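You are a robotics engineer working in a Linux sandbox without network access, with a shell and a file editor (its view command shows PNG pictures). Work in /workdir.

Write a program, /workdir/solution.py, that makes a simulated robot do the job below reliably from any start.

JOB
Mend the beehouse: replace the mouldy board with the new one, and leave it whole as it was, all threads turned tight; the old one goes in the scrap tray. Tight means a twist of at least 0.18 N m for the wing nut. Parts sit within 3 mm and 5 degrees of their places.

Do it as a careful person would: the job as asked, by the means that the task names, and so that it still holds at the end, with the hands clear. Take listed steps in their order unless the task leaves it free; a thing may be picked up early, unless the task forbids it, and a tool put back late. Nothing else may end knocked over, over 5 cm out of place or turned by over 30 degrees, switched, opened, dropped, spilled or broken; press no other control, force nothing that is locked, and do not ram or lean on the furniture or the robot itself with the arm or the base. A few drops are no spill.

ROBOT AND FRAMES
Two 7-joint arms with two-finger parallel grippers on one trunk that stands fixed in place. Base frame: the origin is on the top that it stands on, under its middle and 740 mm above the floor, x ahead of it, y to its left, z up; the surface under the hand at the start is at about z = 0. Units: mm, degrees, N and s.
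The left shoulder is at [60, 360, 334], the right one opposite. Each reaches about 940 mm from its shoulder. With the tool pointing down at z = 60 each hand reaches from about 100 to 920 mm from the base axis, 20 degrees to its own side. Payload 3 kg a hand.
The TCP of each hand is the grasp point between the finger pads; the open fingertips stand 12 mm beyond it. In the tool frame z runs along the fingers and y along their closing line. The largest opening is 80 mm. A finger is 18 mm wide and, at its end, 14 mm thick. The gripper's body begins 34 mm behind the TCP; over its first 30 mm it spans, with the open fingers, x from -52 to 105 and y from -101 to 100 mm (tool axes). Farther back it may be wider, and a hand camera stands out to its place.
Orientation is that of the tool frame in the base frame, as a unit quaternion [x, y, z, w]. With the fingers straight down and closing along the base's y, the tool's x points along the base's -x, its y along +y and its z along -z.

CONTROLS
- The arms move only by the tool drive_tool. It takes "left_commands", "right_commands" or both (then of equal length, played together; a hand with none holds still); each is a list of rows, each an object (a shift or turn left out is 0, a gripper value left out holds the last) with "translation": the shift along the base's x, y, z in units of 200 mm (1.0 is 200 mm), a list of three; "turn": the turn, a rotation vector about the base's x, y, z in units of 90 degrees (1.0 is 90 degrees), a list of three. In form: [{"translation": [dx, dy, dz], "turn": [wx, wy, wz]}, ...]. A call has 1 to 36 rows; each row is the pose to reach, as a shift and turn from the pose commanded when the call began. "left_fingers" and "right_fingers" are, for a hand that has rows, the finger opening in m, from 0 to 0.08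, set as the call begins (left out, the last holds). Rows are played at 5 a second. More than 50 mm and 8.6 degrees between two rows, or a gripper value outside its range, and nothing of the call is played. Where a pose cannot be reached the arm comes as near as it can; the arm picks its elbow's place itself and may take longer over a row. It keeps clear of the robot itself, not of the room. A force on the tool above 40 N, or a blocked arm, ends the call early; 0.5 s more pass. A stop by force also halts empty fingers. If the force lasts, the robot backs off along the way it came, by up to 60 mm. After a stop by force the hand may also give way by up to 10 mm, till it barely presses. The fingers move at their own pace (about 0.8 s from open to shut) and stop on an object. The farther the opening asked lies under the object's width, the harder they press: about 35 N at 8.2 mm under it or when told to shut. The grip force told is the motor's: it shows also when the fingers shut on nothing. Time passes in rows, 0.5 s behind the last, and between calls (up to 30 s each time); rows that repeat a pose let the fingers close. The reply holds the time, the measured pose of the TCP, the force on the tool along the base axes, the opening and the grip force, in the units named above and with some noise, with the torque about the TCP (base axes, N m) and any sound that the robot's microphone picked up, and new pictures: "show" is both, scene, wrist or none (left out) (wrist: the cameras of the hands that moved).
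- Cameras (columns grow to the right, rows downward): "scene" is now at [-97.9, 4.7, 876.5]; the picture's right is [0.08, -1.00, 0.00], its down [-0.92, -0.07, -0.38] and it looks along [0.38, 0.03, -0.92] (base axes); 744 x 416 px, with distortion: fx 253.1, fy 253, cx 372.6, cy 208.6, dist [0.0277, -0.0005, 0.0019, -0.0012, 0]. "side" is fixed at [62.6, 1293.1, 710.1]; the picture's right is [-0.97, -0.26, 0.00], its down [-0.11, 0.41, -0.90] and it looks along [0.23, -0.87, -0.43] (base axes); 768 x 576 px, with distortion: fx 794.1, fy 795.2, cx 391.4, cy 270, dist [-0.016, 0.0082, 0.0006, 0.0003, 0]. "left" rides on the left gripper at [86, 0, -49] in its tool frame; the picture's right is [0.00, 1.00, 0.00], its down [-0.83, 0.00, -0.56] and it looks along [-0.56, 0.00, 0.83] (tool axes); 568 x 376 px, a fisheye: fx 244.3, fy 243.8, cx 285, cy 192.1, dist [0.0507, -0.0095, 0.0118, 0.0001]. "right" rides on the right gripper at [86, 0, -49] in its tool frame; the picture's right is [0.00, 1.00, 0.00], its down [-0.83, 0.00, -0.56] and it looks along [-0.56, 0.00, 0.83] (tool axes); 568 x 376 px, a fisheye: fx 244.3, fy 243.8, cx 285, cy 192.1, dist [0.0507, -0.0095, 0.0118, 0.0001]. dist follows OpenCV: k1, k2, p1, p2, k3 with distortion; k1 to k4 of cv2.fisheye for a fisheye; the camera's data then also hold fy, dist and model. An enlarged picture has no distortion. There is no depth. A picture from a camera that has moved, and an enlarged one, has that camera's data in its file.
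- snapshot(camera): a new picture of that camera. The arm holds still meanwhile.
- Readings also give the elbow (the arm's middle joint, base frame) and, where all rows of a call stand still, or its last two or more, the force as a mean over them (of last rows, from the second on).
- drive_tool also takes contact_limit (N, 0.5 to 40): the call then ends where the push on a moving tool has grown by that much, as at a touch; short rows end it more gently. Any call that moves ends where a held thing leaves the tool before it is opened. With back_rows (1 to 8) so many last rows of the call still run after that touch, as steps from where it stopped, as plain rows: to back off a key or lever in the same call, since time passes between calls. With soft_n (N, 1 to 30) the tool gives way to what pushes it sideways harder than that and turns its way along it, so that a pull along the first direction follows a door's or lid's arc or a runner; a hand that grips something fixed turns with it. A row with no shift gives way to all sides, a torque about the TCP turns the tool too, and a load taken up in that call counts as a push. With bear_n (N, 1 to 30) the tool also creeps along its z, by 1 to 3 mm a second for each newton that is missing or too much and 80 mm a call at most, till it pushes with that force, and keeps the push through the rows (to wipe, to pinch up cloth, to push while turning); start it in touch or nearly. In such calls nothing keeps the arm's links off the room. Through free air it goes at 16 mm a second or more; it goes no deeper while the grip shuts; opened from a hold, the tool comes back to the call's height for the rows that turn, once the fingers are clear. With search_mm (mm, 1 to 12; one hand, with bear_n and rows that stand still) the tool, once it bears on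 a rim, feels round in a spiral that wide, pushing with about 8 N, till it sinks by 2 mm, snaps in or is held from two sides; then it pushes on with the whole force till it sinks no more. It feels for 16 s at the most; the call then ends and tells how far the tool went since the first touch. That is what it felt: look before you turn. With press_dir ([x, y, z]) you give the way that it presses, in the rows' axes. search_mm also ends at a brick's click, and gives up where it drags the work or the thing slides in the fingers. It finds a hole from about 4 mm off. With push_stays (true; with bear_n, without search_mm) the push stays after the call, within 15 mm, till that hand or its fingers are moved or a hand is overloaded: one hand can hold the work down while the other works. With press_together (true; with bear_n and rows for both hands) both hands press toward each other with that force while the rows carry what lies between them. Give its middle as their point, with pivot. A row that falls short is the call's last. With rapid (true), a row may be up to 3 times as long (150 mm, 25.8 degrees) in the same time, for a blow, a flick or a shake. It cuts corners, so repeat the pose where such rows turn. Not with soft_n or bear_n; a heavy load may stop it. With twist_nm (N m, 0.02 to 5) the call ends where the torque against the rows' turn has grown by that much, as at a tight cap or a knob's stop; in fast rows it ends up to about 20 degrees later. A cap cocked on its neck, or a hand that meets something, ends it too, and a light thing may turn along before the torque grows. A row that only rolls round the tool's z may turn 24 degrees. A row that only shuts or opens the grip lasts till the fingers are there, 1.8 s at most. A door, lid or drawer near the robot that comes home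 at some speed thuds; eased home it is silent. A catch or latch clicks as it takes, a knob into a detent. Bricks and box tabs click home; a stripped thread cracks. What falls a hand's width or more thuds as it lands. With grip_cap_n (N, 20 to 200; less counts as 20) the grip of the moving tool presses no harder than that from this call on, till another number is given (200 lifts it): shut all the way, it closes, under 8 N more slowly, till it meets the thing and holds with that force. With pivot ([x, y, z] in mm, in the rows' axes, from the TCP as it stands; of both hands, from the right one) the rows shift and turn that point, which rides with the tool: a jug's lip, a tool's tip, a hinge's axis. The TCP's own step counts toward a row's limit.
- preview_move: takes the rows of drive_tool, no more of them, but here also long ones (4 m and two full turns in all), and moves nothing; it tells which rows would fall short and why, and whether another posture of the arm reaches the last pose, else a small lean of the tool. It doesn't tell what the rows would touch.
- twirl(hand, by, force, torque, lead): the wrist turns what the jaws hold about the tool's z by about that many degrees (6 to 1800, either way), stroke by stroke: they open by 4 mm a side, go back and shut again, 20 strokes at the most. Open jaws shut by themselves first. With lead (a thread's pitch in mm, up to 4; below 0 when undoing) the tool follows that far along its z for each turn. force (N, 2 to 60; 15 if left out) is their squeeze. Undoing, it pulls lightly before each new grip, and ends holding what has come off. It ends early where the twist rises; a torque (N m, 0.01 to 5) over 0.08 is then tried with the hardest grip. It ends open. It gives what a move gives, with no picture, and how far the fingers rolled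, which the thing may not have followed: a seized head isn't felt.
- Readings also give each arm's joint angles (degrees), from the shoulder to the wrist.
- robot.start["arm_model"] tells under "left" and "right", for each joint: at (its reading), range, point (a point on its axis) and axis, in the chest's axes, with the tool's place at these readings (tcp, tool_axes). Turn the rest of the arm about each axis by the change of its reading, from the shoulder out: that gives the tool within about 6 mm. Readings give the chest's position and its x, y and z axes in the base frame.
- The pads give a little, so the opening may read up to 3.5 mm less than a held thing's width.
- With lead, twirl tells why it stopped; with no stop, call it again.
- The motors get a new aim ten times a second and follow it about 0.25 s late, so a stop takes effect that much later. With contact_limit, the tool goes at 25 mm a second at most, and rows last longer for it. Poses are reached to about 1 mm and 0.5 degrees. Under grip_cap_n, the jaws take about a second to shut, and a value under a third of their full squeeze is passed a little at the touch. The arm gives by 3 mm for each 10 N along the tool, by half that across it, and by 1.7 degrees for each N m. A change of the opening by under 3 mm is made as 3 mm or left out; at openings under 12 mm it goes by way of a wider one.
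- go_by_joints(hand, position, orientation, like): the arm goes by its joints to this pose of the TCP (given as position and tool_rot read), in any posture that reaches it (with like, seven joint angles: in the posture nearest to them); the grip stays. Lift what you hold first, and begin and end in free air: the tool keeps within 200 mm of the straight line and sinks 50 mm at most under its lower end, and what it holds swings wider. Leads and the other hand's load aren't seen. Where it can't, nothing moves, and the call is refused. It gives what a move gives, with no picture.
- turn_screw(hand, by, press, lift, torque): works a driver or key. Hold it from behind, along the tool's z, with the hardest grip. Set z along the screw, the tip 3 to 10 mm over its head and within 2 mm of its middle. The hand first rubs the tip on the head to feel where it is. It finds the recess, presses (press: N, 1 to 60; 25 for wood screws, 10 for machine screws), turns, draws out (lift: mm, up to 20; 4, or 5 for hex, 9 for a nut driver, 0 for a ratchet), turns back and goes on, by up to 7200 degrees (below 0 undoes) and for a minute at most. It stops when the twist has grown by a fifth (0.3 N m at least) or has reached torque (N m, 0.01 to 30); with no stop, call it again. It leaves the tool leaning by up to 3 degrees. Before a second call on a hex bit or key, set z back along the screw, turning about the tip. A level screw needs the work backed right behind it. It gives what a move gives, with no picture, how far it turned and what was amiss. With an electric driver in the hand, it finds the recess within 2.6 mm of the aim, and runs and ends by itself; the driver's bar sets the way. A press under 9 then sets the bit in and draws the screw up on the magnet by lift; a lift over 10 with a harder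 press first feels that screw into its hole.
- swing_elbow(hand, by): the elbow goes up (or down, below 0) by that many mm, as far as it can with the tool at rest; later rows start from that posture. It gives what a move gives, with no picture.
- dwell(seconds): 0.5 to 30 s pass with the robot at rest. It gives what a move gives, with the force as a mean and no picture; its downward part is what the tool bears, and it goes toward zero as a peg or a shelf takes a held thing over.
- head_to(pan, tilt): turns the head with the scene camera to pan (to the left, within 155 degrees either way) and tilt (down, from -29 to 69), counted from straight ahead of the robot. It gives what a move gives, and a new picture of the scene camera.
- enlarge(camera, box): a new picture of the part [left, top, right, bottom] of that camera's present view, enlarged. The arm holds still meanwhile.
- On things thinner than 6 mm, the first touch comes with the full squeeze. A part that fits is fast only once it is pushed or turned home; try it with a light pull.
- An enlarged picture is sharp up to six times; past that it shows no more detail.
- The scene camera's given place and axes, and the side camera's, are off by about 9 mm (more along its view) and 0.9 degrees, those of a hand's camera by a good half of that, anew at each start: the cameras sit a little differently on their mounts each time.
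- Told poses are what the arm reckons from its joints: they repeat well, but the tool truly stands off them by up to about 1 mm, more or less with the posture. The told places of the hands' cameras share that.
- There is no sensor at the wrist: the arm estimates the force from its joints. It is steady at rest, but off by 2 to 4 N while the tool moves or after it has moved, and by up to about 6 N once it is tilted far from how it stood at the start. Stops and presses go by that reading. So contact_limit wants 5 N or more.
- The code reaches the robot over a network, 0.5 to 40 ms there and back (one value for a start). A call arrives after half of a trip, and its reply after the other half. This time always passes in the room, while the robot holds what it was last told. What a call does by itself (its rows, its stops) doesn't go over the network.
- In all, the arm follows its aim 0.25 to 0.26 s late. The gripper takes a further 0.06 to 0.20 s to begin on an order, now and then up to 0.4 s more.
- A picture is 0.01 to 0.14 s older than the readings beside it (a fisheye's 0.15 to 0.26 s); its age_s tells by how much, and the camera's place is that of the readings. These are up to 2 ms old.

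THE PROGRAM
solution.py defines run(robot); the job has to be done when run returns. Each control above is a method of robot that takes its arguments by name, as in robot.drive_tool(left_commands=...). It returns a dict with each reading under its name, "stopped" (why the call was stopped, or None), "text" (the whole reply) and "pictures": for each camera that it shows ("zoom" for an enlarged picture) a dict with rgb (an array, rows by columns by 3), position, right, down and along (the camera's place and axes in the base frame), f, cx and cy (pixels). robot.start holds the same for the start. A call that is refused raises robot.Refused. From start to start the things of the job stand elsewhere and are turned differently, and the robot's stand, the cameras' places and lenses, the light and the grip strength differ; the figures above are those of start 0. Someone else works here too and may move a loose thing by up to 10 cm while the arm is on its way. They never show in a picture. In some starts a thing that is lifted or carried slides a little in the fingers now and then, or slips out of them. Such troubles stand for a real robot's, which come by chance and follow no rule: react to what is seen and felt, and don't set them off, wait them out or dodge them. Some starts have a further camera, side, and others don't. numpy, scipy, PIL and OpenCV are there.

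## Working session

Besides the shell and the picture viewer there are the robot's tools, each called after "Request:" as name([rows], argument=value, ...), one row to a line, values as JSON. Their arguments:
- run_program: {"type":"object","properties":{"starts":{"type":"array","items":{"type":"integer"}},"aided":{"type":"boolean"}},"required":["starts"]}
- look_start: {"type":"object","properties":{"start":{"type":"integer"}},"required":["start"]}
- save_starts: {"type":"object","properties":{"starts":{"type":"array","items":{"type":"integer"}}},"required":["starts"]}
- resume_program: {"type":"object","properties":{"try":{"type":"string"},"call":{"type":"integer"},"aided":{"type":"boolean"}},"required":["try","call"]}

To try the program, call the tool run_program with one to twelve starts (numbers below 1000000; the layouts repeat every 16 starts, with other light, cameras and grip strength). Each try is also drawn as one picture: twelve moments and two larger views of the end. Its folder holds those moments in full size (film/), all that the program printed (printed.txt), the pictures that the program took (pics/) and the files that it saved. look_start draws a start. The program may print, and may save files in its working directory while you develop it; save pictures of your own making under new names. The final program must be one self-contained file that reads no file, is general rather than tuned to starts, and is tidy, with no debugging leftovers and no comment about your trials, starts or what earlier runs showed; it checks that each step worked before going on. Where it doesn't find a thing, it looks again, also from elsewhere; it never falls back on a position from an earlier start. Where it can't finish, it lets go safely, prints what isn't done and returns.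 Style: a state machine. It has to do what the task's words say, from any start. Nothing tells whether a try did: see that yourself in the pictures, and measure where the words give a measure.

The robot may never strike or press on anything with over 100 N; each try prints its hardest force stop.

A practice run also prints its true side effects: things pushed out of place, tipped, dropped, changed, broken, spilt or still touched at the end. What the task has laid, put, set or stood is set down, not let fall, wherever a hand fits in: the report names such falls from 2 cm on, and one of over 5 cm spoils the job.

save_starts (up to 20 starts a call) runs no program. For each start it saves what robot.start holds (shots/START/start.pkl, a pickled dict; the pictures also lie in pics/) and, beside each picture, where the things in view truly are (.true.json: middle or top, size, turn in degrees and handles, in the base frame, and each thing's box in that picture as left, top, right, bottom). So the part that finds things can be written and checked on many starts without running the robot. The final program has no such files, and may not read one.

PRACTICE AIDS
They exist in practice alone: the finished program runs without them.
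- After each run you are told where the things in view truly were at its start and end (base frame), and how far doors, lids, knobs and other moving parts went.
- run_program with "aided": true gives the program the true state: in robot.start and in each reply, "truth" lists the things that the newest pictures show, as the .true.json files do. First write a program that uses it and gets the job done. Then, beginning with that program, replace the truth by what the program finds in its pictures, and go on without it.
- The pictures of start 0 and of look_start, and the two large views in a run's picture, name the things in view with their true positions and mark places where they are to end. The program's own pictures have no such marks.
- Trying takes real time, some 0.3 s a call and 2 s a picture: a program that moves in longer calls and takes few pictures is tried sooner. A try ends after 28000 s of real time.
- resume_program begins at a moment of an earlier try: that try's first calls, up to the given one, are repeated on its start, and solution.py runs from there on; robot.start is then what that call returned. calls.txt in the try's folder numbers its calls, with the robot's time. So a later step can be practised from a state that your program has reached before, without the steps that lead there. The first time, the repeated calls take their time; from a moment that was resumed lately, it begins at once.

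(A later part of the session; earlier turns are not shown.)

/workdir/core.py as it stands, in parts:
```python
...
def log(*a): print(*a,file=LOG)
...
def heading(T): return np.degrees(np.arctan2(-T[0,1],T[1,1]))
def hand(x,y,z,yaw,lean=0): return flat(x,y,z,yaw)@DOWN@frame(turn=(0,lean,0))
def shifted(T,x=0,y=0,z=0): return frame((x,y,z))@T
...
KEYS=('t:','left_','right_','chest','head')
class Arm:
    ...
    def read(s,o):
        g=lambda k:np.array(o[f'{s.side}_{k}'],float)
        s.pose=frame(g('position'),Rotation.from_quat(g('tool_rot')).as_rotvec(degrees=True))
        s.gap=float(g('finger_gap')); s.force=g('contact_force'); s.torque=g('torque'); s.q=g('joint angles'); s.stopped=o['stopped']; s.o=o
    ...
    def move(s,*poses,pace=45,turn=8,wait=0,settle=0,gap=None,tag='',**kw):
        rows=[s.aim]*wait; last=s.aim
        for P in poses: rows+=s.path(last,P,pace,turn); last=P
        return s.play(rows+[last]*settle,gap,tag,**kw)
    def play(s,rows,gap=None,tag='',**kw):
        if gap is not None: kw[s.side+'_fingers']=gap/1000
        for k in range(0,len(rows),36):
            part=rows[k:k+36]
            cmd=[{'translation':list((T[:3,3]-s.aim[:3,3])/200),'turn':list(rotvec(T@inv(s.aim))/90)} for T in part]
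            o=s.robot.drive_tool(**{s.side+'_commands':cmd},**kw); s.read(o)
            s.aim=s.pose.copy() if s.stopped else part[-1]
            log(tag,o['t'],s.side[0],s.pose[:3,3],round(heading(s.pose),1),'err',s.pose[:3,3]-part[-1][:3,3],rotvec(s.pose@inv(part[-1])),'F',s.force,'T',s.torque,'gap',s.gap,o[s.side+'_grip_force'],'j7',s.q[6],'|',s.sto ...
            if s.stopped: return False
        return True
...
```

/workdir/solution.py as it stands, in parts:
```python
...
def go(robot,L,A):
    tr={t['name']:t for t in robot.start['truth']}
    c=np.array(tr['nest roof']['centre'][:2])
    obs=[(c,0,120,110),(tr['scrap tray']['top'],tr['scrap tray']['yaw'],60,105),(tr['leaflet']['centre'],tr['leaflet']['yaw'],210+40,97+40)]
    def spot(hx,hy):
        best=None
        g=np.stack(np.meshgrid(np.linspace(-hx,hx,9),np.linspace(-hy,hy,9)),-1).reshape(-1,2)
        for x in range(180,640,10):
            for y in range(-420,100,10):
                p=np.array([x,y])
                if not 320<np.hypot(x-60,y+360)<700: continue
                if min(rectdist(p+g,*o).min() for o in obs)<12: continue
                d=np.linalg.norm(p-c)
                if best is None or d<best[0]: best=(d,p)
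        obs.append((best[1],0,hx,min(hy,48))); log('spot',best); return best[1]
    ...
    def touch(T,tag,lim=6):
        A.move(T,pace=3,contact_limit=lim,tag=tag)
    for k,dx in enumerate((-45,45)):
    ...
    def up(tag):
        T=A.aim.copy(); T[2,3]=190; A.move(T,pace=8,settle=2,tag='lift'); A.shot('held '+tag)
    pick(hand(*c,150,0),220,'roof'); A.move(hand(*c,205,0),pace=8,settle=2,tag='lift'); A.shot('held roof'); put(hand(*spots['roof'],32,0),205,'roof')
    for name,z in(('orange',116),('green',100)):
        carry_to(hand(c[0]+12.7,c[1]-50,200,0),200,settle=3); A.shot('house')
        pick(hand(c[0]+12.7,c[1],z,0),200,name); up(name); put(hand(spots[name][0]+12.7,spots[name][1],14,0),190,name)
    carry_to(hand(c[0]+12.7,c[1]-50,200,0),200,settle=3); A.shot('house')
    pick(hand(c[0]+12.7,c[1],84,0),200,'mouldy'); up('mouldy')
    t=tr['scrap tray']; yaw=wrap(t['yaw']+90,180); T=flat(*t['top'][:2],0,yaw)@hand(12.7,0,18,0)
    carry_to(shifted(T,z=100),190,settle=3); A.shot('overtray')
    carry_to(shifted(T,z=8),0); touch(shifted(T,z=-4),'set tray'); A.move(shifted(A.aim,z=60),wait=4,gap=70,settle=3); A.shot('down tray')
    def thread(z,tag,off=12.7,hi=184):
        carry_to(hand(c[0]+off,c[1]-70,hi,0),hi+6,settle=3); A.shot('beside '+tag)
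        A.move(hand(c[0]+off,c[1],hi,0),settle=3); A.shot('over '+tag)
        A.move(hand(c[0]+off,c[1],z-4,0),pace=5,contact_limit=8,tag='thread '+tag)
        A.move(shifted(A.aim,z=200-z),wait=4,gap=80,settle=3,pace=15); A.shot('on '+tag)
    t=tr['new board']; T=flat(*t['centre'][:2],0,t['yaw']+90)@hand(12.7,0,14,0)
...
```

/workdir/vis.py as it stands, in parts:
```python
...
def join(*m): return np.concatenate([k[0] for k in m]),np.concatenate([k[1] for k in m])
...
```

```bash
cd /workdir && cut -c1-330 runs/009_start1/log.txt | grep -v SHOT | sed -n 1,95p
```

```text
spot (np.float64(436.033255612459), array([ 520, -160]))
spot (np.float64(491.85871955267805), array([ 380, -300]))
spot (np.float64(549.2950027080167), array([ 550, -280]))
spot (np.float64(174.42763542512407), array([390,  90]))
spot (np.float64(178.67568385205638), array([180,   0]))
 6.7 l [299.8 699.6 399.9] -0.1 err [-0.2 -0.4 -0.1] [-0.11  0.   -0.11] F [ 1.3  0.2 -2.5] T [-0.01 -0.06 -0.12] gap 80.0 0.0 j7 -45.7 | None 
 9.3 r [ 330.5 -200.3  329.9] 0.0 err [ 0.5 -0.3 -0.1] [-0.11 -0.08  0.02] F [ 1.6  1.9 -0.2] T [-0.06  0.13 -0.08] gap 80.0 0.0 j7 24.2 | None 
 11.3 r [260.4   0.3 400.4] 0.0 err [0.4 0.3 0.4] [ 0.11 -0.    0.  ] F [-0.3  1.1  0.7] T [-0.27 -0.03 -0.12] gap 80.0 0.0 j7 52.3 | None 
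 14.4 r [190.2 170.1 200.1] 0.0 err [0.2 0.1 0.1] [ 0.11 -0.    0.  ] F [0.  0.3 1.4] T [ 0.04 -0.04  0.22] gap 49.9 0.0 j7 83.2 | None 
 16.1 r [190.4 169.9 162.6] 0.0 err [ 0.4 -0.1 -0.4] [ 0.11 -0.    0.  ] F [-1.   1.2  1. ] T [-0.12 -0.07  0.08] gap 49.9 0.0 j7 86.2 | None 
undo0 19.4 r [189.6 169.8 163.4] -179.8 err [-0.4 -0.2 -0.1] [-0.23 -0.11  0.23] F [-1.6  1.1  1.5] T [-0.16  0.06 -0.02] gap 35.1 31.0 j7 -79.4 | None 
back 22.4 r [190.4 169.7 163.7] -0.3 err [ 0.4 -0.3  0.2] [ 0.11  0.23 -0.34] F [1.  2.4 2.1] T [-0.35  0.04 -0.02] gap 46.1 0.1 j7 85.1 | None 
undo1 25.5 r [189.4 169.3 164.2] -179.8 err [-0.6 -0.7  0.2] [-0.23 -0.23  0.23] F [-2.   0.7  0.3] T [-0.3   0.09  0.12] gap 35.1 30.6 j7 -79.6 | None 
back 28.4 r [190.9 170.4 164.4] -0.7 err [0.9 0.4 0.4] [ 0.11 -0.11 -0.69] F [-1.7  1.2 -0.4] T [-0.03 -0.18  0.03] gap 46.1 0.1 j7 85.6 | None 
undo2 31.6 r [189.3 169.4 164.8] -179.5 err [-0.7 -0.6  0.3] [-0.11 -0.23  0.46] F [-0.7 -2.1  0.2] T [-0.24  0.26  0.01] gap 35.1 30.7 j7 -80.0 | None 
back 35.0 r [190.3 170.2 164.4] -0.6 err [ 0.3  0.2 -0.1] [ 0.   -0.   -0.57] F [2.1 1.3 1.2] T [0.16 0.2  0.02] gap 46.1 0.1 j7 85.4 | None 
undo3 38.1 r [189.5 169.3 164.9] -179.4 err [-0.5 -0.7 -0.1] [-0.23 -0.    0.57] F [-2.8 -4.1  0.3] T [ 0.01 -0.03  0.13] gap 35.1 30.8 j7 -80.5 | None 
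back 41.5 r [190.1 170.  165.5] -0.5 err [0.1 0.  0.5] [ 0.11  0.23 -0.46] F [2.3 0.1 0.9] T [-0.13  0.42  0.07] gap 46.1 0.0 j7 85.0 | None 
undo4 44.8 r [188.8 169.9 164.7] -179.7 err [-1.2 -0.1 -0.8] [-0.23 -0.    0.34] F [-4.4 -3.1  0.2] T [ 0.09  0.06 -0.12] gap 35.1 31.1 j7 -81.0 | None 
back 48.2 r [190.7 170.4 166.1] -0.7 err [0.7 0.4 0.6] [ 0.11 -0.11 -0.69] F [2.1 0.5 0.1] T [0.1  0.21 0.16] gap 46.1 0.0 j7 85.2 | None 
undo5 51.4 r [188.8 169.6 166.3] -179.5 err [-1.2 -0.4  0.3] [-0.11  0.11  0.46] F [-1.2 -0.5  1.2] T [-0.05  0.3  -0.03] gap 35.1 31.4 j7 -81.9 | None 
back 54.7 r [190.6 170.1 165.7] -0.3 err [ 0.6  0.1 -0.3] [ 0.    0.23 -0.34] F [-1.4  0.6 -0.1] T [-0.19 -0.12  0.02] gap 46.1 0.1 j7 84.2 | None 
undo6 58.1 r [188.8 169.6 166.2] -179.7 err [-1.2 -0.4 -0.3] [-0.23 -0.23  0.34] F [-4.6 -0.4  1.2] T [-0.17  0.06 -0.13] gap 35.1 31.2 j7 -82.0 | None 
back 61.4 r [190.2 170.4 166.8] -0.3 err [0.2 0.4 0.3] [ 0.    0.   -0.34] F [-0.2  0.   0.4] T [-0.05  0.02 -0.24] gap 46.1 0.0 j7 84.4 | None 
undo7 64.6 r [188.7 169.4 167.1] -179.7 err [-1.3 -0.6  0.1] [-0.23 -0.    0.34] F [-2.9  0.9  1. ] T [-0.01  0.3   0.03] gap 35.1 31.0 j7 -82.8 | None 
back 67.9 r [190.5 170.1 167.5] -0.5 err [0.5 0.1 0.5] [ 0.23  0.   -0.46] F [ 0.7  0.  -0.9] T [ 0.03  0.15 -0.16] gap 46.1 0.1 j7 84.3 | None 
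undo8 71.1 r [188.7 169.2 167.5] -179.5 err [-1.3 -0.8  0. ] [-0.11 -0.    0.46] F [-2.5 -1.5  1.1] T [-0.03  0.25  0.03] gap 35.1 30.8 j7 -83.2 | None 
back 74.5 r [190.9 170.1 168. ] -0.5 err [0.9 0.1 0.5] [ 0.   -0.11 -0.46] F [0.3 1.6 1.1] T [-0.13  0.12  0.02] gap 46.1 0.2 j7 84.2 | None 
undo9 78.0 r [188.6 169.3 168.2] -179.7 err [-1.4 -0.7 -2.3] [-0.11 -0.23  0.34] F [-1.9  1.2 -5.1] T [-0.12  0.1   0.11] gap 34.8 31.3 j7 -83.2 | None 
back 80.8 r [190.8 170.7 168.3] -0.5 err [0.8 0.7 0.3] [ 0.11  0.23 -0.46] F [0.1 2.4 1. ] T [-0.18 -0.01 -0.24] gap 45.8 0.0 j7 83.9 | None 
undo10 84.3 r [189.  169.5 168.7] -179.5 err [-1.  -0.5 -2.3] [-0.11 -0.11  0.46] F [-4.1 -0.2 -6.7] T [ 0.07 -0.05 -0.07] gap 34.8 31.1 j7 -83.7 | None 
back 87.0 r [190.1 169.9 168.7] -0.3 err [ 0.1 -0.1  0.2] [ 0.   -0.11 -0.34] F [0.6 1.5 0. ] T [-0.09 -0.1  -0.13] gap 45.8 0.1 j7 84.0 | None 
undo11 90.8 r [189.5 169.7 171.1] 179.9 err [-0.5 -0.3 -0.4] [-0.11 -0.11 -0.11] F [-0.7 -1.4  1.6] T [ 0.2   0.08 -0.09] gap 34.8 31.1 j7 -83.8 | None 
 92.3 r [190.5 169.9 200.1] 179.8 err [ 0.5 -0.1  0.1] [-0.11 -0.11 -0.23] F [1.6 2.4 0.5] T [-0.17  0.12 -0.14] gap 34.8 31.5 j7 -86.8 | None 
 94.9 r [391.3  90.   22.9] 179.9 err [1.3 0.  0.9] [ 0.11 -0.   -0.11] F [0.1 1.6 0.3] T [-0.18  0.   -0.08] gap 34.8 30.7 j7 -95.6 | None 
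set nut 96.3 r [390.7  90.2  15.5] -180.0 err [0.7 0.2 4.5] [ 0.11 -0.    0.  ] F [-1.5  2.8  0.6] T [-0.32 -0.14 -0.14] gap 34.8 31.7 j7 -95.1 | stopped in row 4 (right hand): the force on the tool changed by as much as was asked; the commanded pose now lies on the row's line, as far along as the tool got stopped in row 4 (righ
 98.5 r [391.1  90.4  55.3] -180.0 err [ 0.4  0.2 -0.2] [0. 0. 0.] F [ 0.6 -0.1 -0.3] T [0.14 0.05 0.  ] gap 49.9 0.0 j7 -97.9 | None 
 105.3 r [279.9 169.9 200.4] 0.1 err [-0.1 -0.1  0.4] [-0.    0.    0.11] F [-0.9 -1.1  0.6] T [ 0.19 -0.2  -0.08] gap 49.9 0.1 j7 76.0 | None 
 106.9 r [279.6 169.6 163.5] 0.1 err [-0.4 -0.4  0.5] [-0.    0.    0.11] F [ 0.9 -0.3  1.3] T [0.15 0.13 0.12] gap 49.9 0.0 j7 78.2 | None 
undo0 110.3 r [280.1 169.5 164. ] -179.7 err [ 0.1 -0.5  0.5] [-0.23 -0.11  0.34] F [-0.9 -0.8  0.7] T [-0.08 -0.21  0.09] gap 35.1 30.7 j7 -85.2 | None 
back 113.2 r [280.5 169.7 163.3] -0.3 err [ 0.5 -0.3 -0.2] [ 0.23  0.   -0.34] F [ 0.5 -0.4 -0.7] T [0.05 0.05 0.16] gap 46.1 0.1 j7 78.6 | None 
undo1 116.4 r [279.3 169.2 163.9] -179.9 err [-0.7 -0.8 -0.1] [-0.23 -0.23  0.11] F [-0.8 -3.3  0.2] T [-0.12  0.19 -0.05] gap 35.1 31.0 j7 -84.7 | None 
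back 119.7 r [279.8 169.8 164.6] -0.7 err [-0.2 -0.2  0.6] [ 0.23  0.11 -0.69] F [ 0.1  2.1 -0.2] T [-0.15 -0.06  0.08] gap 46.1 0.0 j7 79.0 | None 
undo2 122.9 r [279.9 169.3 164.8] -179.9 err [-0.1 -0.7  0.3] [-0.34 -0.34  0.11] F [-1.9 -0.9  0.3] T [-0.22 -0.15 -0.06] gap 35.1 31.1 j7 -84.9 | None 
back 126.3 r [279.5 169.7 164.9] -0.3 err [-0.5 -0.3  0.4] [ 0.11  0.   -0.34] F [ 0.7  0.3 -0.1] T [-0.08 -0.06  0.  ] gap 46.1 0.1 j7 78.9 | None 
undo3 129.4 r [280.  169.2 165.1] 179.8 err [ 0.  -0.8  0.1] [-0.23  0.11 -0.23] F [-2.7 -0.4  1.5] T [-0.21 -0.15  0.07] gap 35.1 31.3 j7 -85.0 | None 
back 132.8 r [279.9 169.6 164.7] -0.7 err [-0.1 -0.4 -0.3] [ 0.23  0.11 -0.69] F [2.3 0.9 0.7] T [-0.02  0.22 -0.1 ] gap 46.1 0.0 j7 79.0 | None 
undo4 136.1 r [279.7 169.3 165.2] -179.7 err [-0.3 -0.7 -0.3] [-0.23 -0.11  0.34] F [-2.3 -1.7  1.2] T [-0.16 -0.3   0.06] gap 35.1 31.0 j7 -85.8 | None 
back 139.1 r [279.7 169.9 165.9] -0.3 err [-0.3 -0.1  0.4] [ 0.23  0.   -0.34] F [1.1 0.1 0.2] T [-0.1   0.04 -0.03] gap 46.1 0.1 j7 78.3 | None 
undo5 142.2 r [280.  169.9 166.4] -179.7 err [ 0.  -0.1  0.4] [-0.23 -0.23  0.34] F [ 0.4 -2.4  1.4] T [-0.07 -0.05 -0.11] gap 35.1 31.2 j7 -85.7 | None 
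back 145.1 r [279.8 170.1 166.6] -0.2 err [-0.2  0.1  0.6] [ 0.34 -0.11 -0.23] F [-0.5  0.4  0.1] T [-0.09  0.    0.04] gap 46.1 0.1 j7 78.6 | None 
undo6 148.5 r [279.9 169.5 166.6] -179.8 err [-0.1 -0.5  0.1] [-0.34 -0.11  0.23] F [-0.5  2.4  0. ] T [-0.26 -0.07  0.07] gap 35.1 31.3 j7 -86.0 | None 
back 151.4 r [280.1 169.6 166.6] -0.3 err [ 0.1 -0.4  0.1] [ 0.11  0.23 -0.34] F [-1.2 -0.2  0. ] T [-0.09 -0.23 -0.07] gap 46.1 0.1 j7 77.9 | None 
undo7 154.6 r [279.7 169.5 167.4] -179.8 err [-0.3 -0.5  0.4] [-0.23 -0.23  0.23] F [0.7 1.5 1. ] T [-0.18  0.21 -0.01] gap 35.1 31.1 j7 -85.7 | None 
back 157.5 r [279.6 169.9 167.1] -0.7 err [-0.4 -0.1  0.1] [ 0.23 -0.11 -0.69] F [0.1 3.1 0.2] T [-0.28  0.05  0.03] gap 46.1 0.0 j7 78.9 | None 
undo8 160.7 r [280.5 169.7 167.5] -179.9 err [ 0.5 -0.3  0. ] [-0.34 -0.23  0.11] F [ 1.5 -1.5  0. ] T [-0.02 -0.24 -0.05] gap 35.1 30.6 j7 -86.2 | None 
back 164.0 r [280.  169.8 167.5] -0.3 err [ 0.  -0.2  0. ] [ 0.34  0.34 -0.34] F [ 1.   0.9 -0.5] T [-0.03  0.15  0.01] gap 46.1 0.1 j7 77.1 | None 
undo9 167.6 r [280.  169.5 168. ] -179.8 err [ 0.  -0.5 -2.5] [-0.34  0.11  0.23] F [ 0.5  2.8 -9. ] T [ 0.03 -0.11  0.01] gap 35.1 30.6 j7 -86.9 | None 
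back 170.3 r [279.9 169.7 169. ] -0.3 err [-0.1 -0.3  1. ] [ 0.23  0.   -0.34] F [ 1.7 -0.7  0.7] T [ 0.19  0.31 -0.01] gap 46.1 0.1 j7 77.8 | None 
undo10 173.9 r [280.  169.5 168.9] -179.9 err [ 0.  -0.5 -2.1] [-0.34 -0.23  0.11] F [-0.3 -2.4 -5.7] T [ 0.12 -0.03  0.02] gap 35.1 31.0 j7 -86.7 | None 
back 176.6 r [279.6 169.6 168.7] -0.2 err [-0.4 -0.4  0.2] [ 0.34  0.34 -0.23] F [1.  1.2 1.1] T [-0.08  0.02 -0.05] gap 46.1 0.1 j7 76.8 | None 
undo11 180.3 r [280.2 169.4 169.5] -179.8 err [ 0.2 -0.6 -2. ] [-0.11 -0.34  0.23] F [ 3.7  1.9 -7.1] T [ 0.06 -0.07 -0.07] gap 35.1 30.9 j7 -86.9 | None 
back 183.1 r [279.9 169.7 170. ] -0.6 err [-0.1 -0.3  1. ] [ 0.34  0.23 -0.57] F [-0.3  0.8  0.7] T [-0.19 -0.11 -0.02] gap 46.1 0.0 j7 77.1 | None 
undo12 186.7 r [279.8 169.9 172. ] 179.9 err [-0.2 -0.1  0. ] [-0.11 -0.23 -0.11] F [-0.2  0.2 -0.8] T [-0.03 -0.11 -0.07] gap 35.1 31.7 j7 -87.1 | None 
 188.2 r [279.6 169.8 199.9] 179.9 err [-0.4 -0.2 -0.1] [-0.11 -0.23 -0.11] F [0.4 2.1 0.4] T [ 0.06  0.   -0.19] gap 35.1 30.7 j7 -89.1 | None 
 191.3 r [179.2  -0.6  21.9] -180.0 err [-0.8 -0.6 -0.1] [-0.11  0.11  0.  ] F [-0.4  1.5  0.7] T [-0.16  0.01 -0.08] gap 35.1 30.6 j7 -60.4 | None 
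set nut 192.8 r [180.   -0.3  14.9] -180.0 err [ 0.  -0.3  3.9] [-0.11  0.23  0.  ] F [0.7 0.7 1.1] T [-0.08  0.06 -0.04] gap 35.1 30.9 j7 -58.9 | stopped in row 4 (right hand): the force on the tool changed by as much as was asked; the commanded pose now lies on the row's line, as far along as the tool got stopped in row 4 (rig
 194.9 r [180.1  -0.3  55. ] -180.0 err [0.1 0.  0.1] [-0. -0.  0.] F [0.4 1.5 1.7] T [-0.15  0.    0.01] gap 50.2 0.0 j7 -70.3 | None 
 202.1 r [235.2 170.4 195.2] 0.0 err [0.2 0.4 0.2] [-0.23  0.46 -0.  ] F [1.6 0.6 0.4] T [ 0.12  0.11 -0.07] gap 80.0 0.0 j7 54.9 | None 
 203.7 r [235.  170.1 149.7] 0.0 err [ 0.   0.1 -0.3] [-0.23  0.46 -0.  ] F [-0.3  0.4  0.8] T [-0.05  0.1   0.01] gap 80.0 0.0 j7 51.2 | None 
grip 206.1 r [234.9 170.1 149.8] 0.0 err [-0.1  0.1 -0.2] [-0.23  0.46 -0.  ] F [0.  1.1 0.9] T [-0.15  0.11  0.01] gap 23.5 31.0 j7 51.2 | None 
lift 208.5 r [234.6 170.1 205.1] 0.1 err [-0.4  0.1  0.1] [-0.23  0.46  0.11] F [ 0.8  1.6 -0.5] T [-0.17 -0.07  0.08] gap 23.5 31.0 j7 55.8 | None 
 212.2 r [ 519.5 -160.6   39.5] -0.0 err [-0.5 -0.6 -0.5] [0.   0.34 0.  ] F [ 0.3  0.6 -1.5] T [-0.09  0.03 -0.02] gap 23.2 30.6 j7 -11.1 | None 
set roof 213.2 r [ 519.2 -159.4   38.9] 0.1 err [-0.8  0.6 10.9] [-0.    0.34  0.11] F [-0.2  0.3  1.2] T [0.1  0.09 0.05] gap 23.2 31.0 j7 -11.1 | stopped in row 2 (right hand): the force on the tool changed by as much as was asked; the commanded pose now lies on the row's line, as far along as the tool got stopped in row 2 (ri
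 216.2 r [ 519.3 -159.8   83.5] 0.1 err [ 0.1 -0.4 -0.4] [ 0. -0. -0.] F [1.2 0.4 0.2] T [-0.03  0.04 -0.13] gap 79.8 0.1 j7 -6.5 | None 
 220.0 r [248.  119.6 199.6] -0.2 err [ 0.3 -0.4 -0.4] [ 0.    0.   -0.23] F [ 1.6  0.1 -0.9] T [0.04 0.28 0.03] gap 79.8 0.1 j7 48.4 | None 
 222.0 r [248.8 169.1 161.2] -0.2 err [ 1.1 -0.9  0.2] [ 0.    0.   -0.23] F [0.1 1.2 0.8] T [-0.06  0.08 -0.05] gap 79.8 0.0 j7 44.6 | None 
 223.9 r [248.2 169.3 116. ] -0.2 err [ 0.5 -0.7  0. ] [ 0.   -0.11 -0.23] F [-1.1  1.   0.6] T [ 0.05 -0.22 -0.03] gap 79.8 0.1 j7 43.9 | None 
grip 226.0 r [248.2 169.2 116. ] -0.2 err [ 0.5 -0.8  0. ] [ 0.   -0.11 -0.23] F [-0.5  0.6 -0.2] T [ 0.07 -0.11 -0.08] gap 57.4 30.3 j7 43.9 | None 
lift 229.0 r [248.4 169.3 189.6] -0.2 err [ 0.7 -0.7 -0.4] [ 0.   -0.11 -0.23] F [-0.4  0.  -0.3] T [ 0.02 -0.05 -0.03] gap 57.4 30.4 j7 49.3 | None 
 233.2 r [ 392.8 -300.3   21.4] -0.1 err [ 0.1 -0.3 -0.6] [ 0.   -0.11 -0.11] F [ 0.8 -1.2  1.1] T [0.03 0.05 0.09] gap 57.4 30.7 j7 44.6 | None 
set orange 234.6 r [ 392.6 -300.6   13.9] -0.2 err [-0.1 -0.6  3.9] [ 0.   -0.11 -0.23] F [1.  0.4 0.2] T [-0.02  0.2  -0.08] gap 57.4 30.8 j7 46.7 | stopped in row 4 (right hand): the force on the tool changed by as much as was asked; the commanded pose now lies on the row's line, as far along as the tool got stopped in row 4 (
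 237.2 r [ 393.  -300.2   58.9] -0.2 err [0.4 0.4 0. ] [0. 0. 0.] F [ 0.8  2.5 -0.5] T [-0.09  0.13 -0.05] gap 80.0 0.0 j7 27.8 | None 
 241.5 r [248.1 120.2 199.6] 0.1 err [ 0.4  0.2 -0.4] [-0.11 -0.    0.11] F [ 1.1 -0.2  0.6] T [ 0.01 -0.04  0.16] gap 80.0 0.0 j7 46.5 | None 
 244.0 r [247.9 170.  144.8] 0.1 err [ 0.2  0.  -0.2] [-0.11 -0.    0.11] F [0.7 1.4 0.8] T [-0.17  0.04 -0.07] gap 80.0 0.0 j7 44.0 | None 
 245.4 r [248.8 170.1 116.2] 0.1 err [ 1.1  0.1 16.2] [-0.11 -0.11  0.11] F [0.5 1.2 1.7] T [-0.01  0.03 -0.16] gap 80.0 0.1 j7 43.0 | stopped in row 4 (right hand): the force on the tool passed its limit at 40 N (the readings are from after the stop); the commanded pose is now the measured one stops so far: 1, the hardest at 40
grip 247.8 r [248.8 170.1 116.2] 0.1 err [0. 0. 0.] [-0. -0. -0.] F [0.3 1.4 1. ] T [-0.01  0.04 -0.16] gap 0.0 23.6 j7 43.0 | None stops so far: 1, the hardest at 40 N
lift 250.8 r [248.7 170.3 189.7] 0.1 err [-0.1  0.2 -0.3] [-0. -0. -0.] F [0.1 0.1 1.3] T [-0.1  -0.04 -0.18] gap 0.0 23.9 j7 49.3 | None stops so far: 1, the hardest at 40 N
 255.0 r [ 563.  -280.6   21.8] 0.1 err [ 0.3 -0.6 -0.2] [-0.11 -0.    0.11] F [ 1.2 -0.7  1.4] T [ 0.21  0.08 -0.19] gap 0.0 24.1 j7 42.1 | None stops so far: 1, the hardest at 40 N
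set green 256.6 r [ 562.5 -279.2   12.4] 0.1 err [-0.2  0.8  2.4] [-0.11 -0.    0.11] F [-0.8 -1.2  0.8] T [ 0.15 -0.16  0.09] gap 0.0 23.2 j7 43.0 | stopped in row 4 (right hand): the force on the tool changed by as much as was asked; the commanded pose now lies on the row's line, as far along as the tool got stops so far: 1, t
 259.5 r [ 562.8 -280.    57. ] 0.2 err [ 0.3 -0.8 -0.4] [0.11 0.   0.11] F [ 0.   0.7 -0.6] T [ 0.05 -0.09  0.07] gap 80.0 0.1 j7 38.0 | None stops so far: 1, the hardest at 40 N
 264.1 r [247.7 119.2 199.5] 0.0 err [ 0.  -0.8 -0.5] [ 0.23 -0.11  0.  ] F [1.5 0.2 0.4] T [0.14 0.11 0.09] gap 80.0 0.1 j7 45.4 | None stops so far: 1, the hardest at 40 N
 266.6 r [247.6 169.  128.8] 0.0 err [-0.1 -1.  -0.2] [ 0.23 -0.11  0.  ] F [ 0.5  2.1 -0.3] T [-0.31 -0.09  0.04] gap 80.0 0.1 j7 44.0 | None stops so far: 1, the hardest at 40 N
 267.9 r [250.1 170.7 114.8] -0.7 err [ 2.4  0.7 30.8] [ 1.6  -2.29 -0.69] F [ 0.4 -1.3  3.1] T [-0.07  0.07  0.03] gap 80.0 0.0 j7 43.3 | stopped in row 4 (right hand): the force on the tool passed its limit at 50 N (the readings are from after the stop); the commanded pose is now the measured one stops so far: 2, the hardest a
grip 270.5 r [249.  171.3 114.8] -0.7 err [-1.1  0.6  0. ] [0.23 0.34 0.01] F [-0.2 -0.8 -0.9] T [ 0.02 -0.11 -0.12] gap 0.0 21.3 j7 43.1 | None stops so far: 2, the hardest at 50 N
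```

View /workdir/runs/009_start1/film.png

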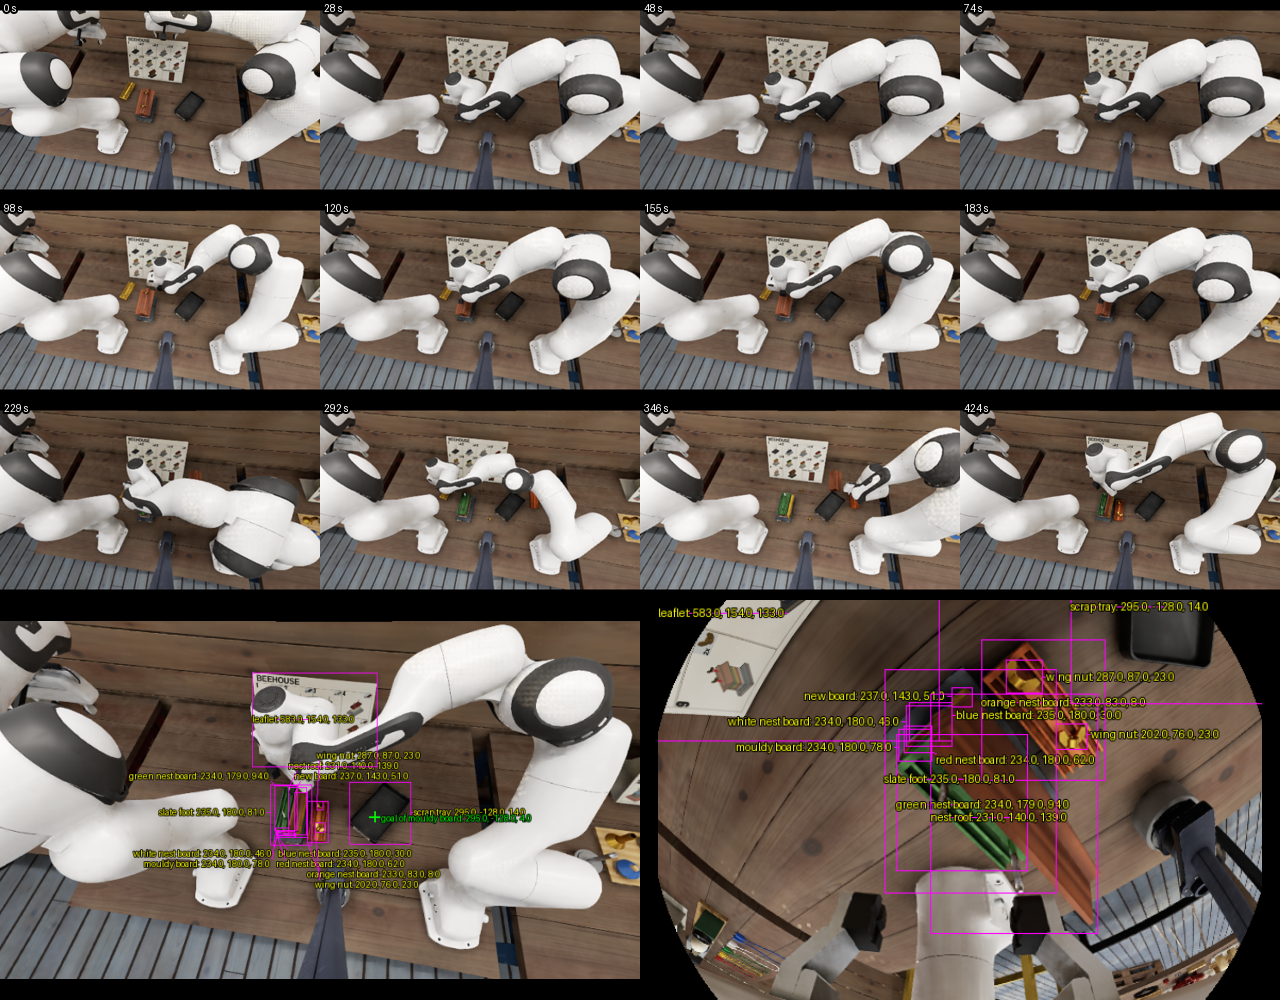

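```bash
cd /workdir && python3 - <<'E'
s=open('core.py').read()
a=s.index("            log(tag,o['t']"); b=s.index("            if s.stopped: return False")
s=s[:a]+"""            f=lambda v,n=1:' '.join(f'{x:.{n}f}' for x in v)
            log(f"{tag} {o['t']} {s.side[0]} [{f(s.pose[:3,3])}] {heading(s.pose):.1f} e[{f(s.pose[:3,3]-part[-1][:3,3])}] F[{f(s.force,0)}] Tz {s.torque[2]:.2f} g {s.gap} j7 {s.q[6]:.0f} el[{f(o[s.side+'_elbow'],0)}]",(s.stopped or '')[:110],' / '.join(l for l in o['text'].split('\\n') if not l.startswith(KEYS+('stop',)) and 'joints allow' not in l))
"""+s[b:]
open('core.py','w').write(s)
s=open('solution.py').read()
s=s.replace('+12.7','-12.7').replace('hand(12.7','hand(-12.7').replace('off=12.7','off=-12.7')
s=s.replace("tr={t['name']:t for t in robot.start['truth']}","tr={t['name']:t for t in robot.start['truth']}; tr['scrap tray'].setdefault('top',tr['scrap tray'].get('centre'))")
s=s.replace("210+40,97+40)","210+15,97+15)").replace("range(180,640,10)","range(180,660,10)").replace("range(-420,100,10)","range(-450,100,10)")
s=s.replace("        A.move(T,pace=3,contact_limit=lim,tag=tag)","        A.move(shifted(T,z=3),pace=4,settle=1,tag=tag)")
open('solution.py','w').write(s)
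E
```

```text
(no output)
```

Request:
run_program(starts=[1,5,11,13], aided=true)

```text
start 1: the program ran to its end; ended at 518 s after 227 calls; force stops 0; side effects: none; picture: runs/010_start1/film.png
truly, at the start (base frame, mm): blue nest board middle [235.0, 170.0, 30.0], turned -90.0 degrees; white nest board middle [235.0, 170.0, 46.0], turned -90.0 degrees; red nest board middle [235.0, 170.0, 62.0], turned -90.0 degrees; new board middle [359.0, 345.0, 8.0], turned 76.0 degrees; green nest board middle [235.0, 170.0, 94.0], turned -90.0 degrees; orange nest board middle [235.0, 170.0, 110.0], turned -90.0 degrees; nest roof middle [235.0, 170.0, 133.0], turned -90.0 degrees; wing nut middle [190.0, 170.0, 158.0], turned -90.0 degrees; wing nut middle [280.0, 170.0, 158.0], turned -90.0 degrees; mouldy board middle [235.0, 170.0, 78.0], turned -90.0 degrees; scrap tray top [295.0, -125.0, 4.0], turned -122.0 degrees; leaflet middle [583.0, 154.0, 133.0], turned -90.0 degrees
truly, at the end (base frame, mm): blue nest board middle [235.0, 170.0, 30.0], turned -90.0 degrees; white nest board middle [235.0, 170.0, 46.0], turned -90.0 degrees; red nest board middle [235.0, 170.0, 62.0], turned -90.0 degrees; new board middle [235.0, 171.0, 78.0], turned -90.0 degrees; green nest board middle [236.0, 171.0, 94.0], turned -90.0 degrees; orange nest board middle [235.0, 171.0, 110.0], turned -90.0 degrees; nest roof middle [235.0, 171.0, 133.0], turned -90.0 degrees; wing nut middle [190.0, 170.0, 162.0], turned -157.0 degrees; wing nut middle [280.0, 170.0, 161.0], turned 93.0 degrees; mouldy board middle [295.0, -125.0, 12.0], turned -122.0 degrees; scrap tray top [295.0, -125.0, 4.0], turned -122.0 degrees; slate foot middle [235.0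, 170.0, 81.0], turned -90.0 degrees; leaflet middle [591.0, 155.0, 133.0], turned -88.0 degrees; scrap tray middle [295.0, -125.0, 14.0], turned -122.0 degrees

start 5: the program ran to its end; ended at 494 s after 219 calls; force stops 0; side effects: none; picture: runs/010_start5/film.png
truly, at the start (base frame, mm): blue nest board middle [285.0, 170.0, 30.0], turned -90.0 degrees; white nest board middle [285.0, 170.0, 46.0], turned -90.0 degrees; red nest board middle [285.0, 170.0, 62.0], turned -90.0 degrees; new board middle [354.0, 325.0, 8.0], turned 56.0 degrees; green nest board middle [285.0, 170.0, 94.0], turned -90.0 degrees; orange nest board middle [285.0, 170.0, 110.0], turned -90.0 degrees; nest roof middle [285.0, 170.0, 133.0], turned -90.0 degrees; wing nut middle [240.0, 170.0, 158.0], turned -90.0 degrees; wing nut middle [330.0, 170.0, 158.0], turned -90.0 degrees; mouldy board middle [285.0, 170.0, 78.0], turned -90.0 degrees; scrap tray top [257.0, -72.0, 4.0], turned -75.0 degrees; leaflet middle [570.0, 48.0, 133.0], turned -84.0 degrees
truly, at the end (base frame, mm): blue nest board middle [285.0, 171.0, 30.0], turned -90.0 degrees; white nest board middle [285.0, 171.0, 46.0], turned -90.0 degrees; red nest board middle [285.0, 171.0, 62.0], turned -90.0 degrees; new board middle [285.0, 171.0, 78.0], turned -90.0 degrees; green nest board middle [286.0, 172.0, 94.0], turned -90.0 degrees; orange nest board middle [285.0, 172.0, 110.0], turned -90.0 degrees; nest roof middle [285.0, 172.0, 133.0], turned -90.0 degrees; wing nut middle [240.0, 171.0, 162.0], turned 92.0 degrees; wing nut middle [330.0, 170.0, 162.0], turned 74.0 degrees; mouldy board middle [257.0, -72.0, 12.0], turned -75.0 degrees; scrap tray top [257.0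, -72.0, 4.0], turned -75.0 degrees; slate foot middle [285.0, 170.0, 81.0], turned -90.0 degrees; leaflet middle [576.0, 58.0, 133.0], turned -83.0 degrees; scrap tray middle [257.0, -72.0, 14.0], turned -75.0 degrees

start 11: the program ran to its end; ended at 593 s after 247 calls; force stops 0; side effects: none; picture: runs/010_start11/film.png
truly, at the start (base frame, mm): blue nest board middle [285.0, 220.0, 30.0], turned -90.0 degrees; white nest board middle [285.0, 220.0, 46.0], turned -90.0 degrees; red nest board middle [285.0, 220.0, 62.0], turned -90.0 degrees; new board middle [357.0, 373.0, 8.0], turned -75.0 degrees; green nest board middle [285.0, 220.0, 94.0], turned -90.0 degrees; orange nest board middle [285.0, 220.0, 110.0], turned -90.0 degrees; nest roof middle [285.0, 220.0, 133.0], turned -90.0 degrees; wing nut middle [240.0, 220.0, 158.0], turned -90.0 degrees; wing nut middle [330.0, 220.0, 158.0], turned -90.0 degrees; mouldy board middle [285.0, 220.0, 78.0], turned -90.0 degrees; scrap tray top [309.0, -180.0, 4.0], turned -67.0 degrees; leaflet middle [596.0, 206.0, 133.0], turned -94.0 degrees
truly, at the end (base frame, mm): blue nest board middle [286.0, 220.0, 30.0], turned -90.0 degrees; white nest board middle [286.0, 221.0, 46.0], turned -90.0 degrees; red nest board middle [286.0, 221.0, 62.0], turned -90.0 degrees; new board middle [286.0, 221.0, 78.0], turned -90.0 degrees; green nest board middle [287.0, 221.0, 94.0], turned -90.0 degrees; orange nest board middle [286.0, 221.0, 110.0], turned -90.0 degrees; nest roof middle [286.0, 221.0, 133.0], turned -90.0 degrees; wing nut middle [241.0, 220.0, 159.0], turned -121.0 degrees; wing nut middle [331.0, 220.0, 158.0], turned -125.0 degrees; mouldy board middle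 [309.0, -181.0, 12.0], turned -67.0 degrees; scrap tray top [309.0, -181.0, 4.0], turned -67.0 degrees; slate foot middle [286.0, 220.0, 81.0], turned -90.0 degrees; leaflet middle [596.0, 206.0, 133.0], turned -94.0 degrees; scrap tray middle [309.0, -181.0, 14.0], turned -67.0 degrees

start 13: the program crashed; ended at 411 s after 188 calls; force stops 1, the hardest at 40 N; side effects: none; picture: runs/010_start13/film.png
truly, at the start (base frame, mm): blue nest board middle [235.0, 120.0, 30.0], turned -90.0 degrees; white nest board middle [235.0, 120.0, 46.0], turned -90.0 degrees; red nest board middle [235.0, 120.0, 62.0], turned -90.0 degrees; new board middle [331.0, 385.0, 8.0], turned -166.0 degrees; green nest board middle [235.0, 120.0, 94.0], turned -90.0 degrees; orange nest board middle [235.0, 120.0, 110.0], turned -90.0 degrees; nest roof middle [235.0, 120.0, 133.0], turned -90.0 degrees; wing nut middle [190.0, 120.0, 158.0], turned -90.0 degrees; wing nut middle [280.0, 120.0, 158.0], turned -90.0 degrees; mouldy board middle [235.0, 120.0, 78.0], turned -90.0 degrees; scrap tray top [339.0, -151.0, 4.0], turned -99.0 degrees; leaflet middle [589.0, 198.0, 133.0], turned -92.0 degrees; scrap tray middle [339.0, -151.0, 14.0], turned -99.0 degrees
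truly, at the end (base frame, mm): blue nest board middle [235.0, 120.0, 30.0], turned -90.0 degrees; white nest board middle [235.0, 120.0, 46.0], turned -90.0 degrees; red nest board middle [235.0, 121.0, 62.0], turned -90.0 degrees; new board middle [331.0, 385.0, 8.0], turned -166.0 degrees; green nest board middle [550.0, -220.0, 8.0], turned -90.0 degrees; orange nest board middle [380.0, -300.0, 8.0], turned -90.0 degrees; nest roof middle [560.0, -100.0, 15.0], turned -90.0 degrees; wing nut middle [391.0, 90.0, 10.0], turned 96.0 degrees; wing nut middle [200.0, -50.0, 10.0], turned -84.0 degrees; mouldy board middle [339.0, -151.0, 12.0], turned -99.0 degrees; scrap tray top [339.0, -151.0, 4.0], turned -99.0 degrees; slate foot middle [235.0, 120.0, 81.0], turned -90.0 degrees; scrap tray middle [339.0, -151.0, 14.0], turned -99.0 degrees









































Traceback (most recent call last):
  File "solution.py", line 8, in run
    try: go(robot,L,A)
         ~~^^^^^^^^^^^
  File "solution.py", line 81, in go
    ok=A.play([A.aim]*4+A.path(A.aim,hand(x,y,z-.5,0),45,23 if n<10 else 8),gap=0,tag=f'do{n}',twist_nm=.22)
  File "/workdir/core.py", line 41, in play
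    o=s.robot.drive_tool(**{s.side+'_commands':cmd},**kw); s.read(o)
Refused: row 5 steps farther than a row can; nothing moved
```

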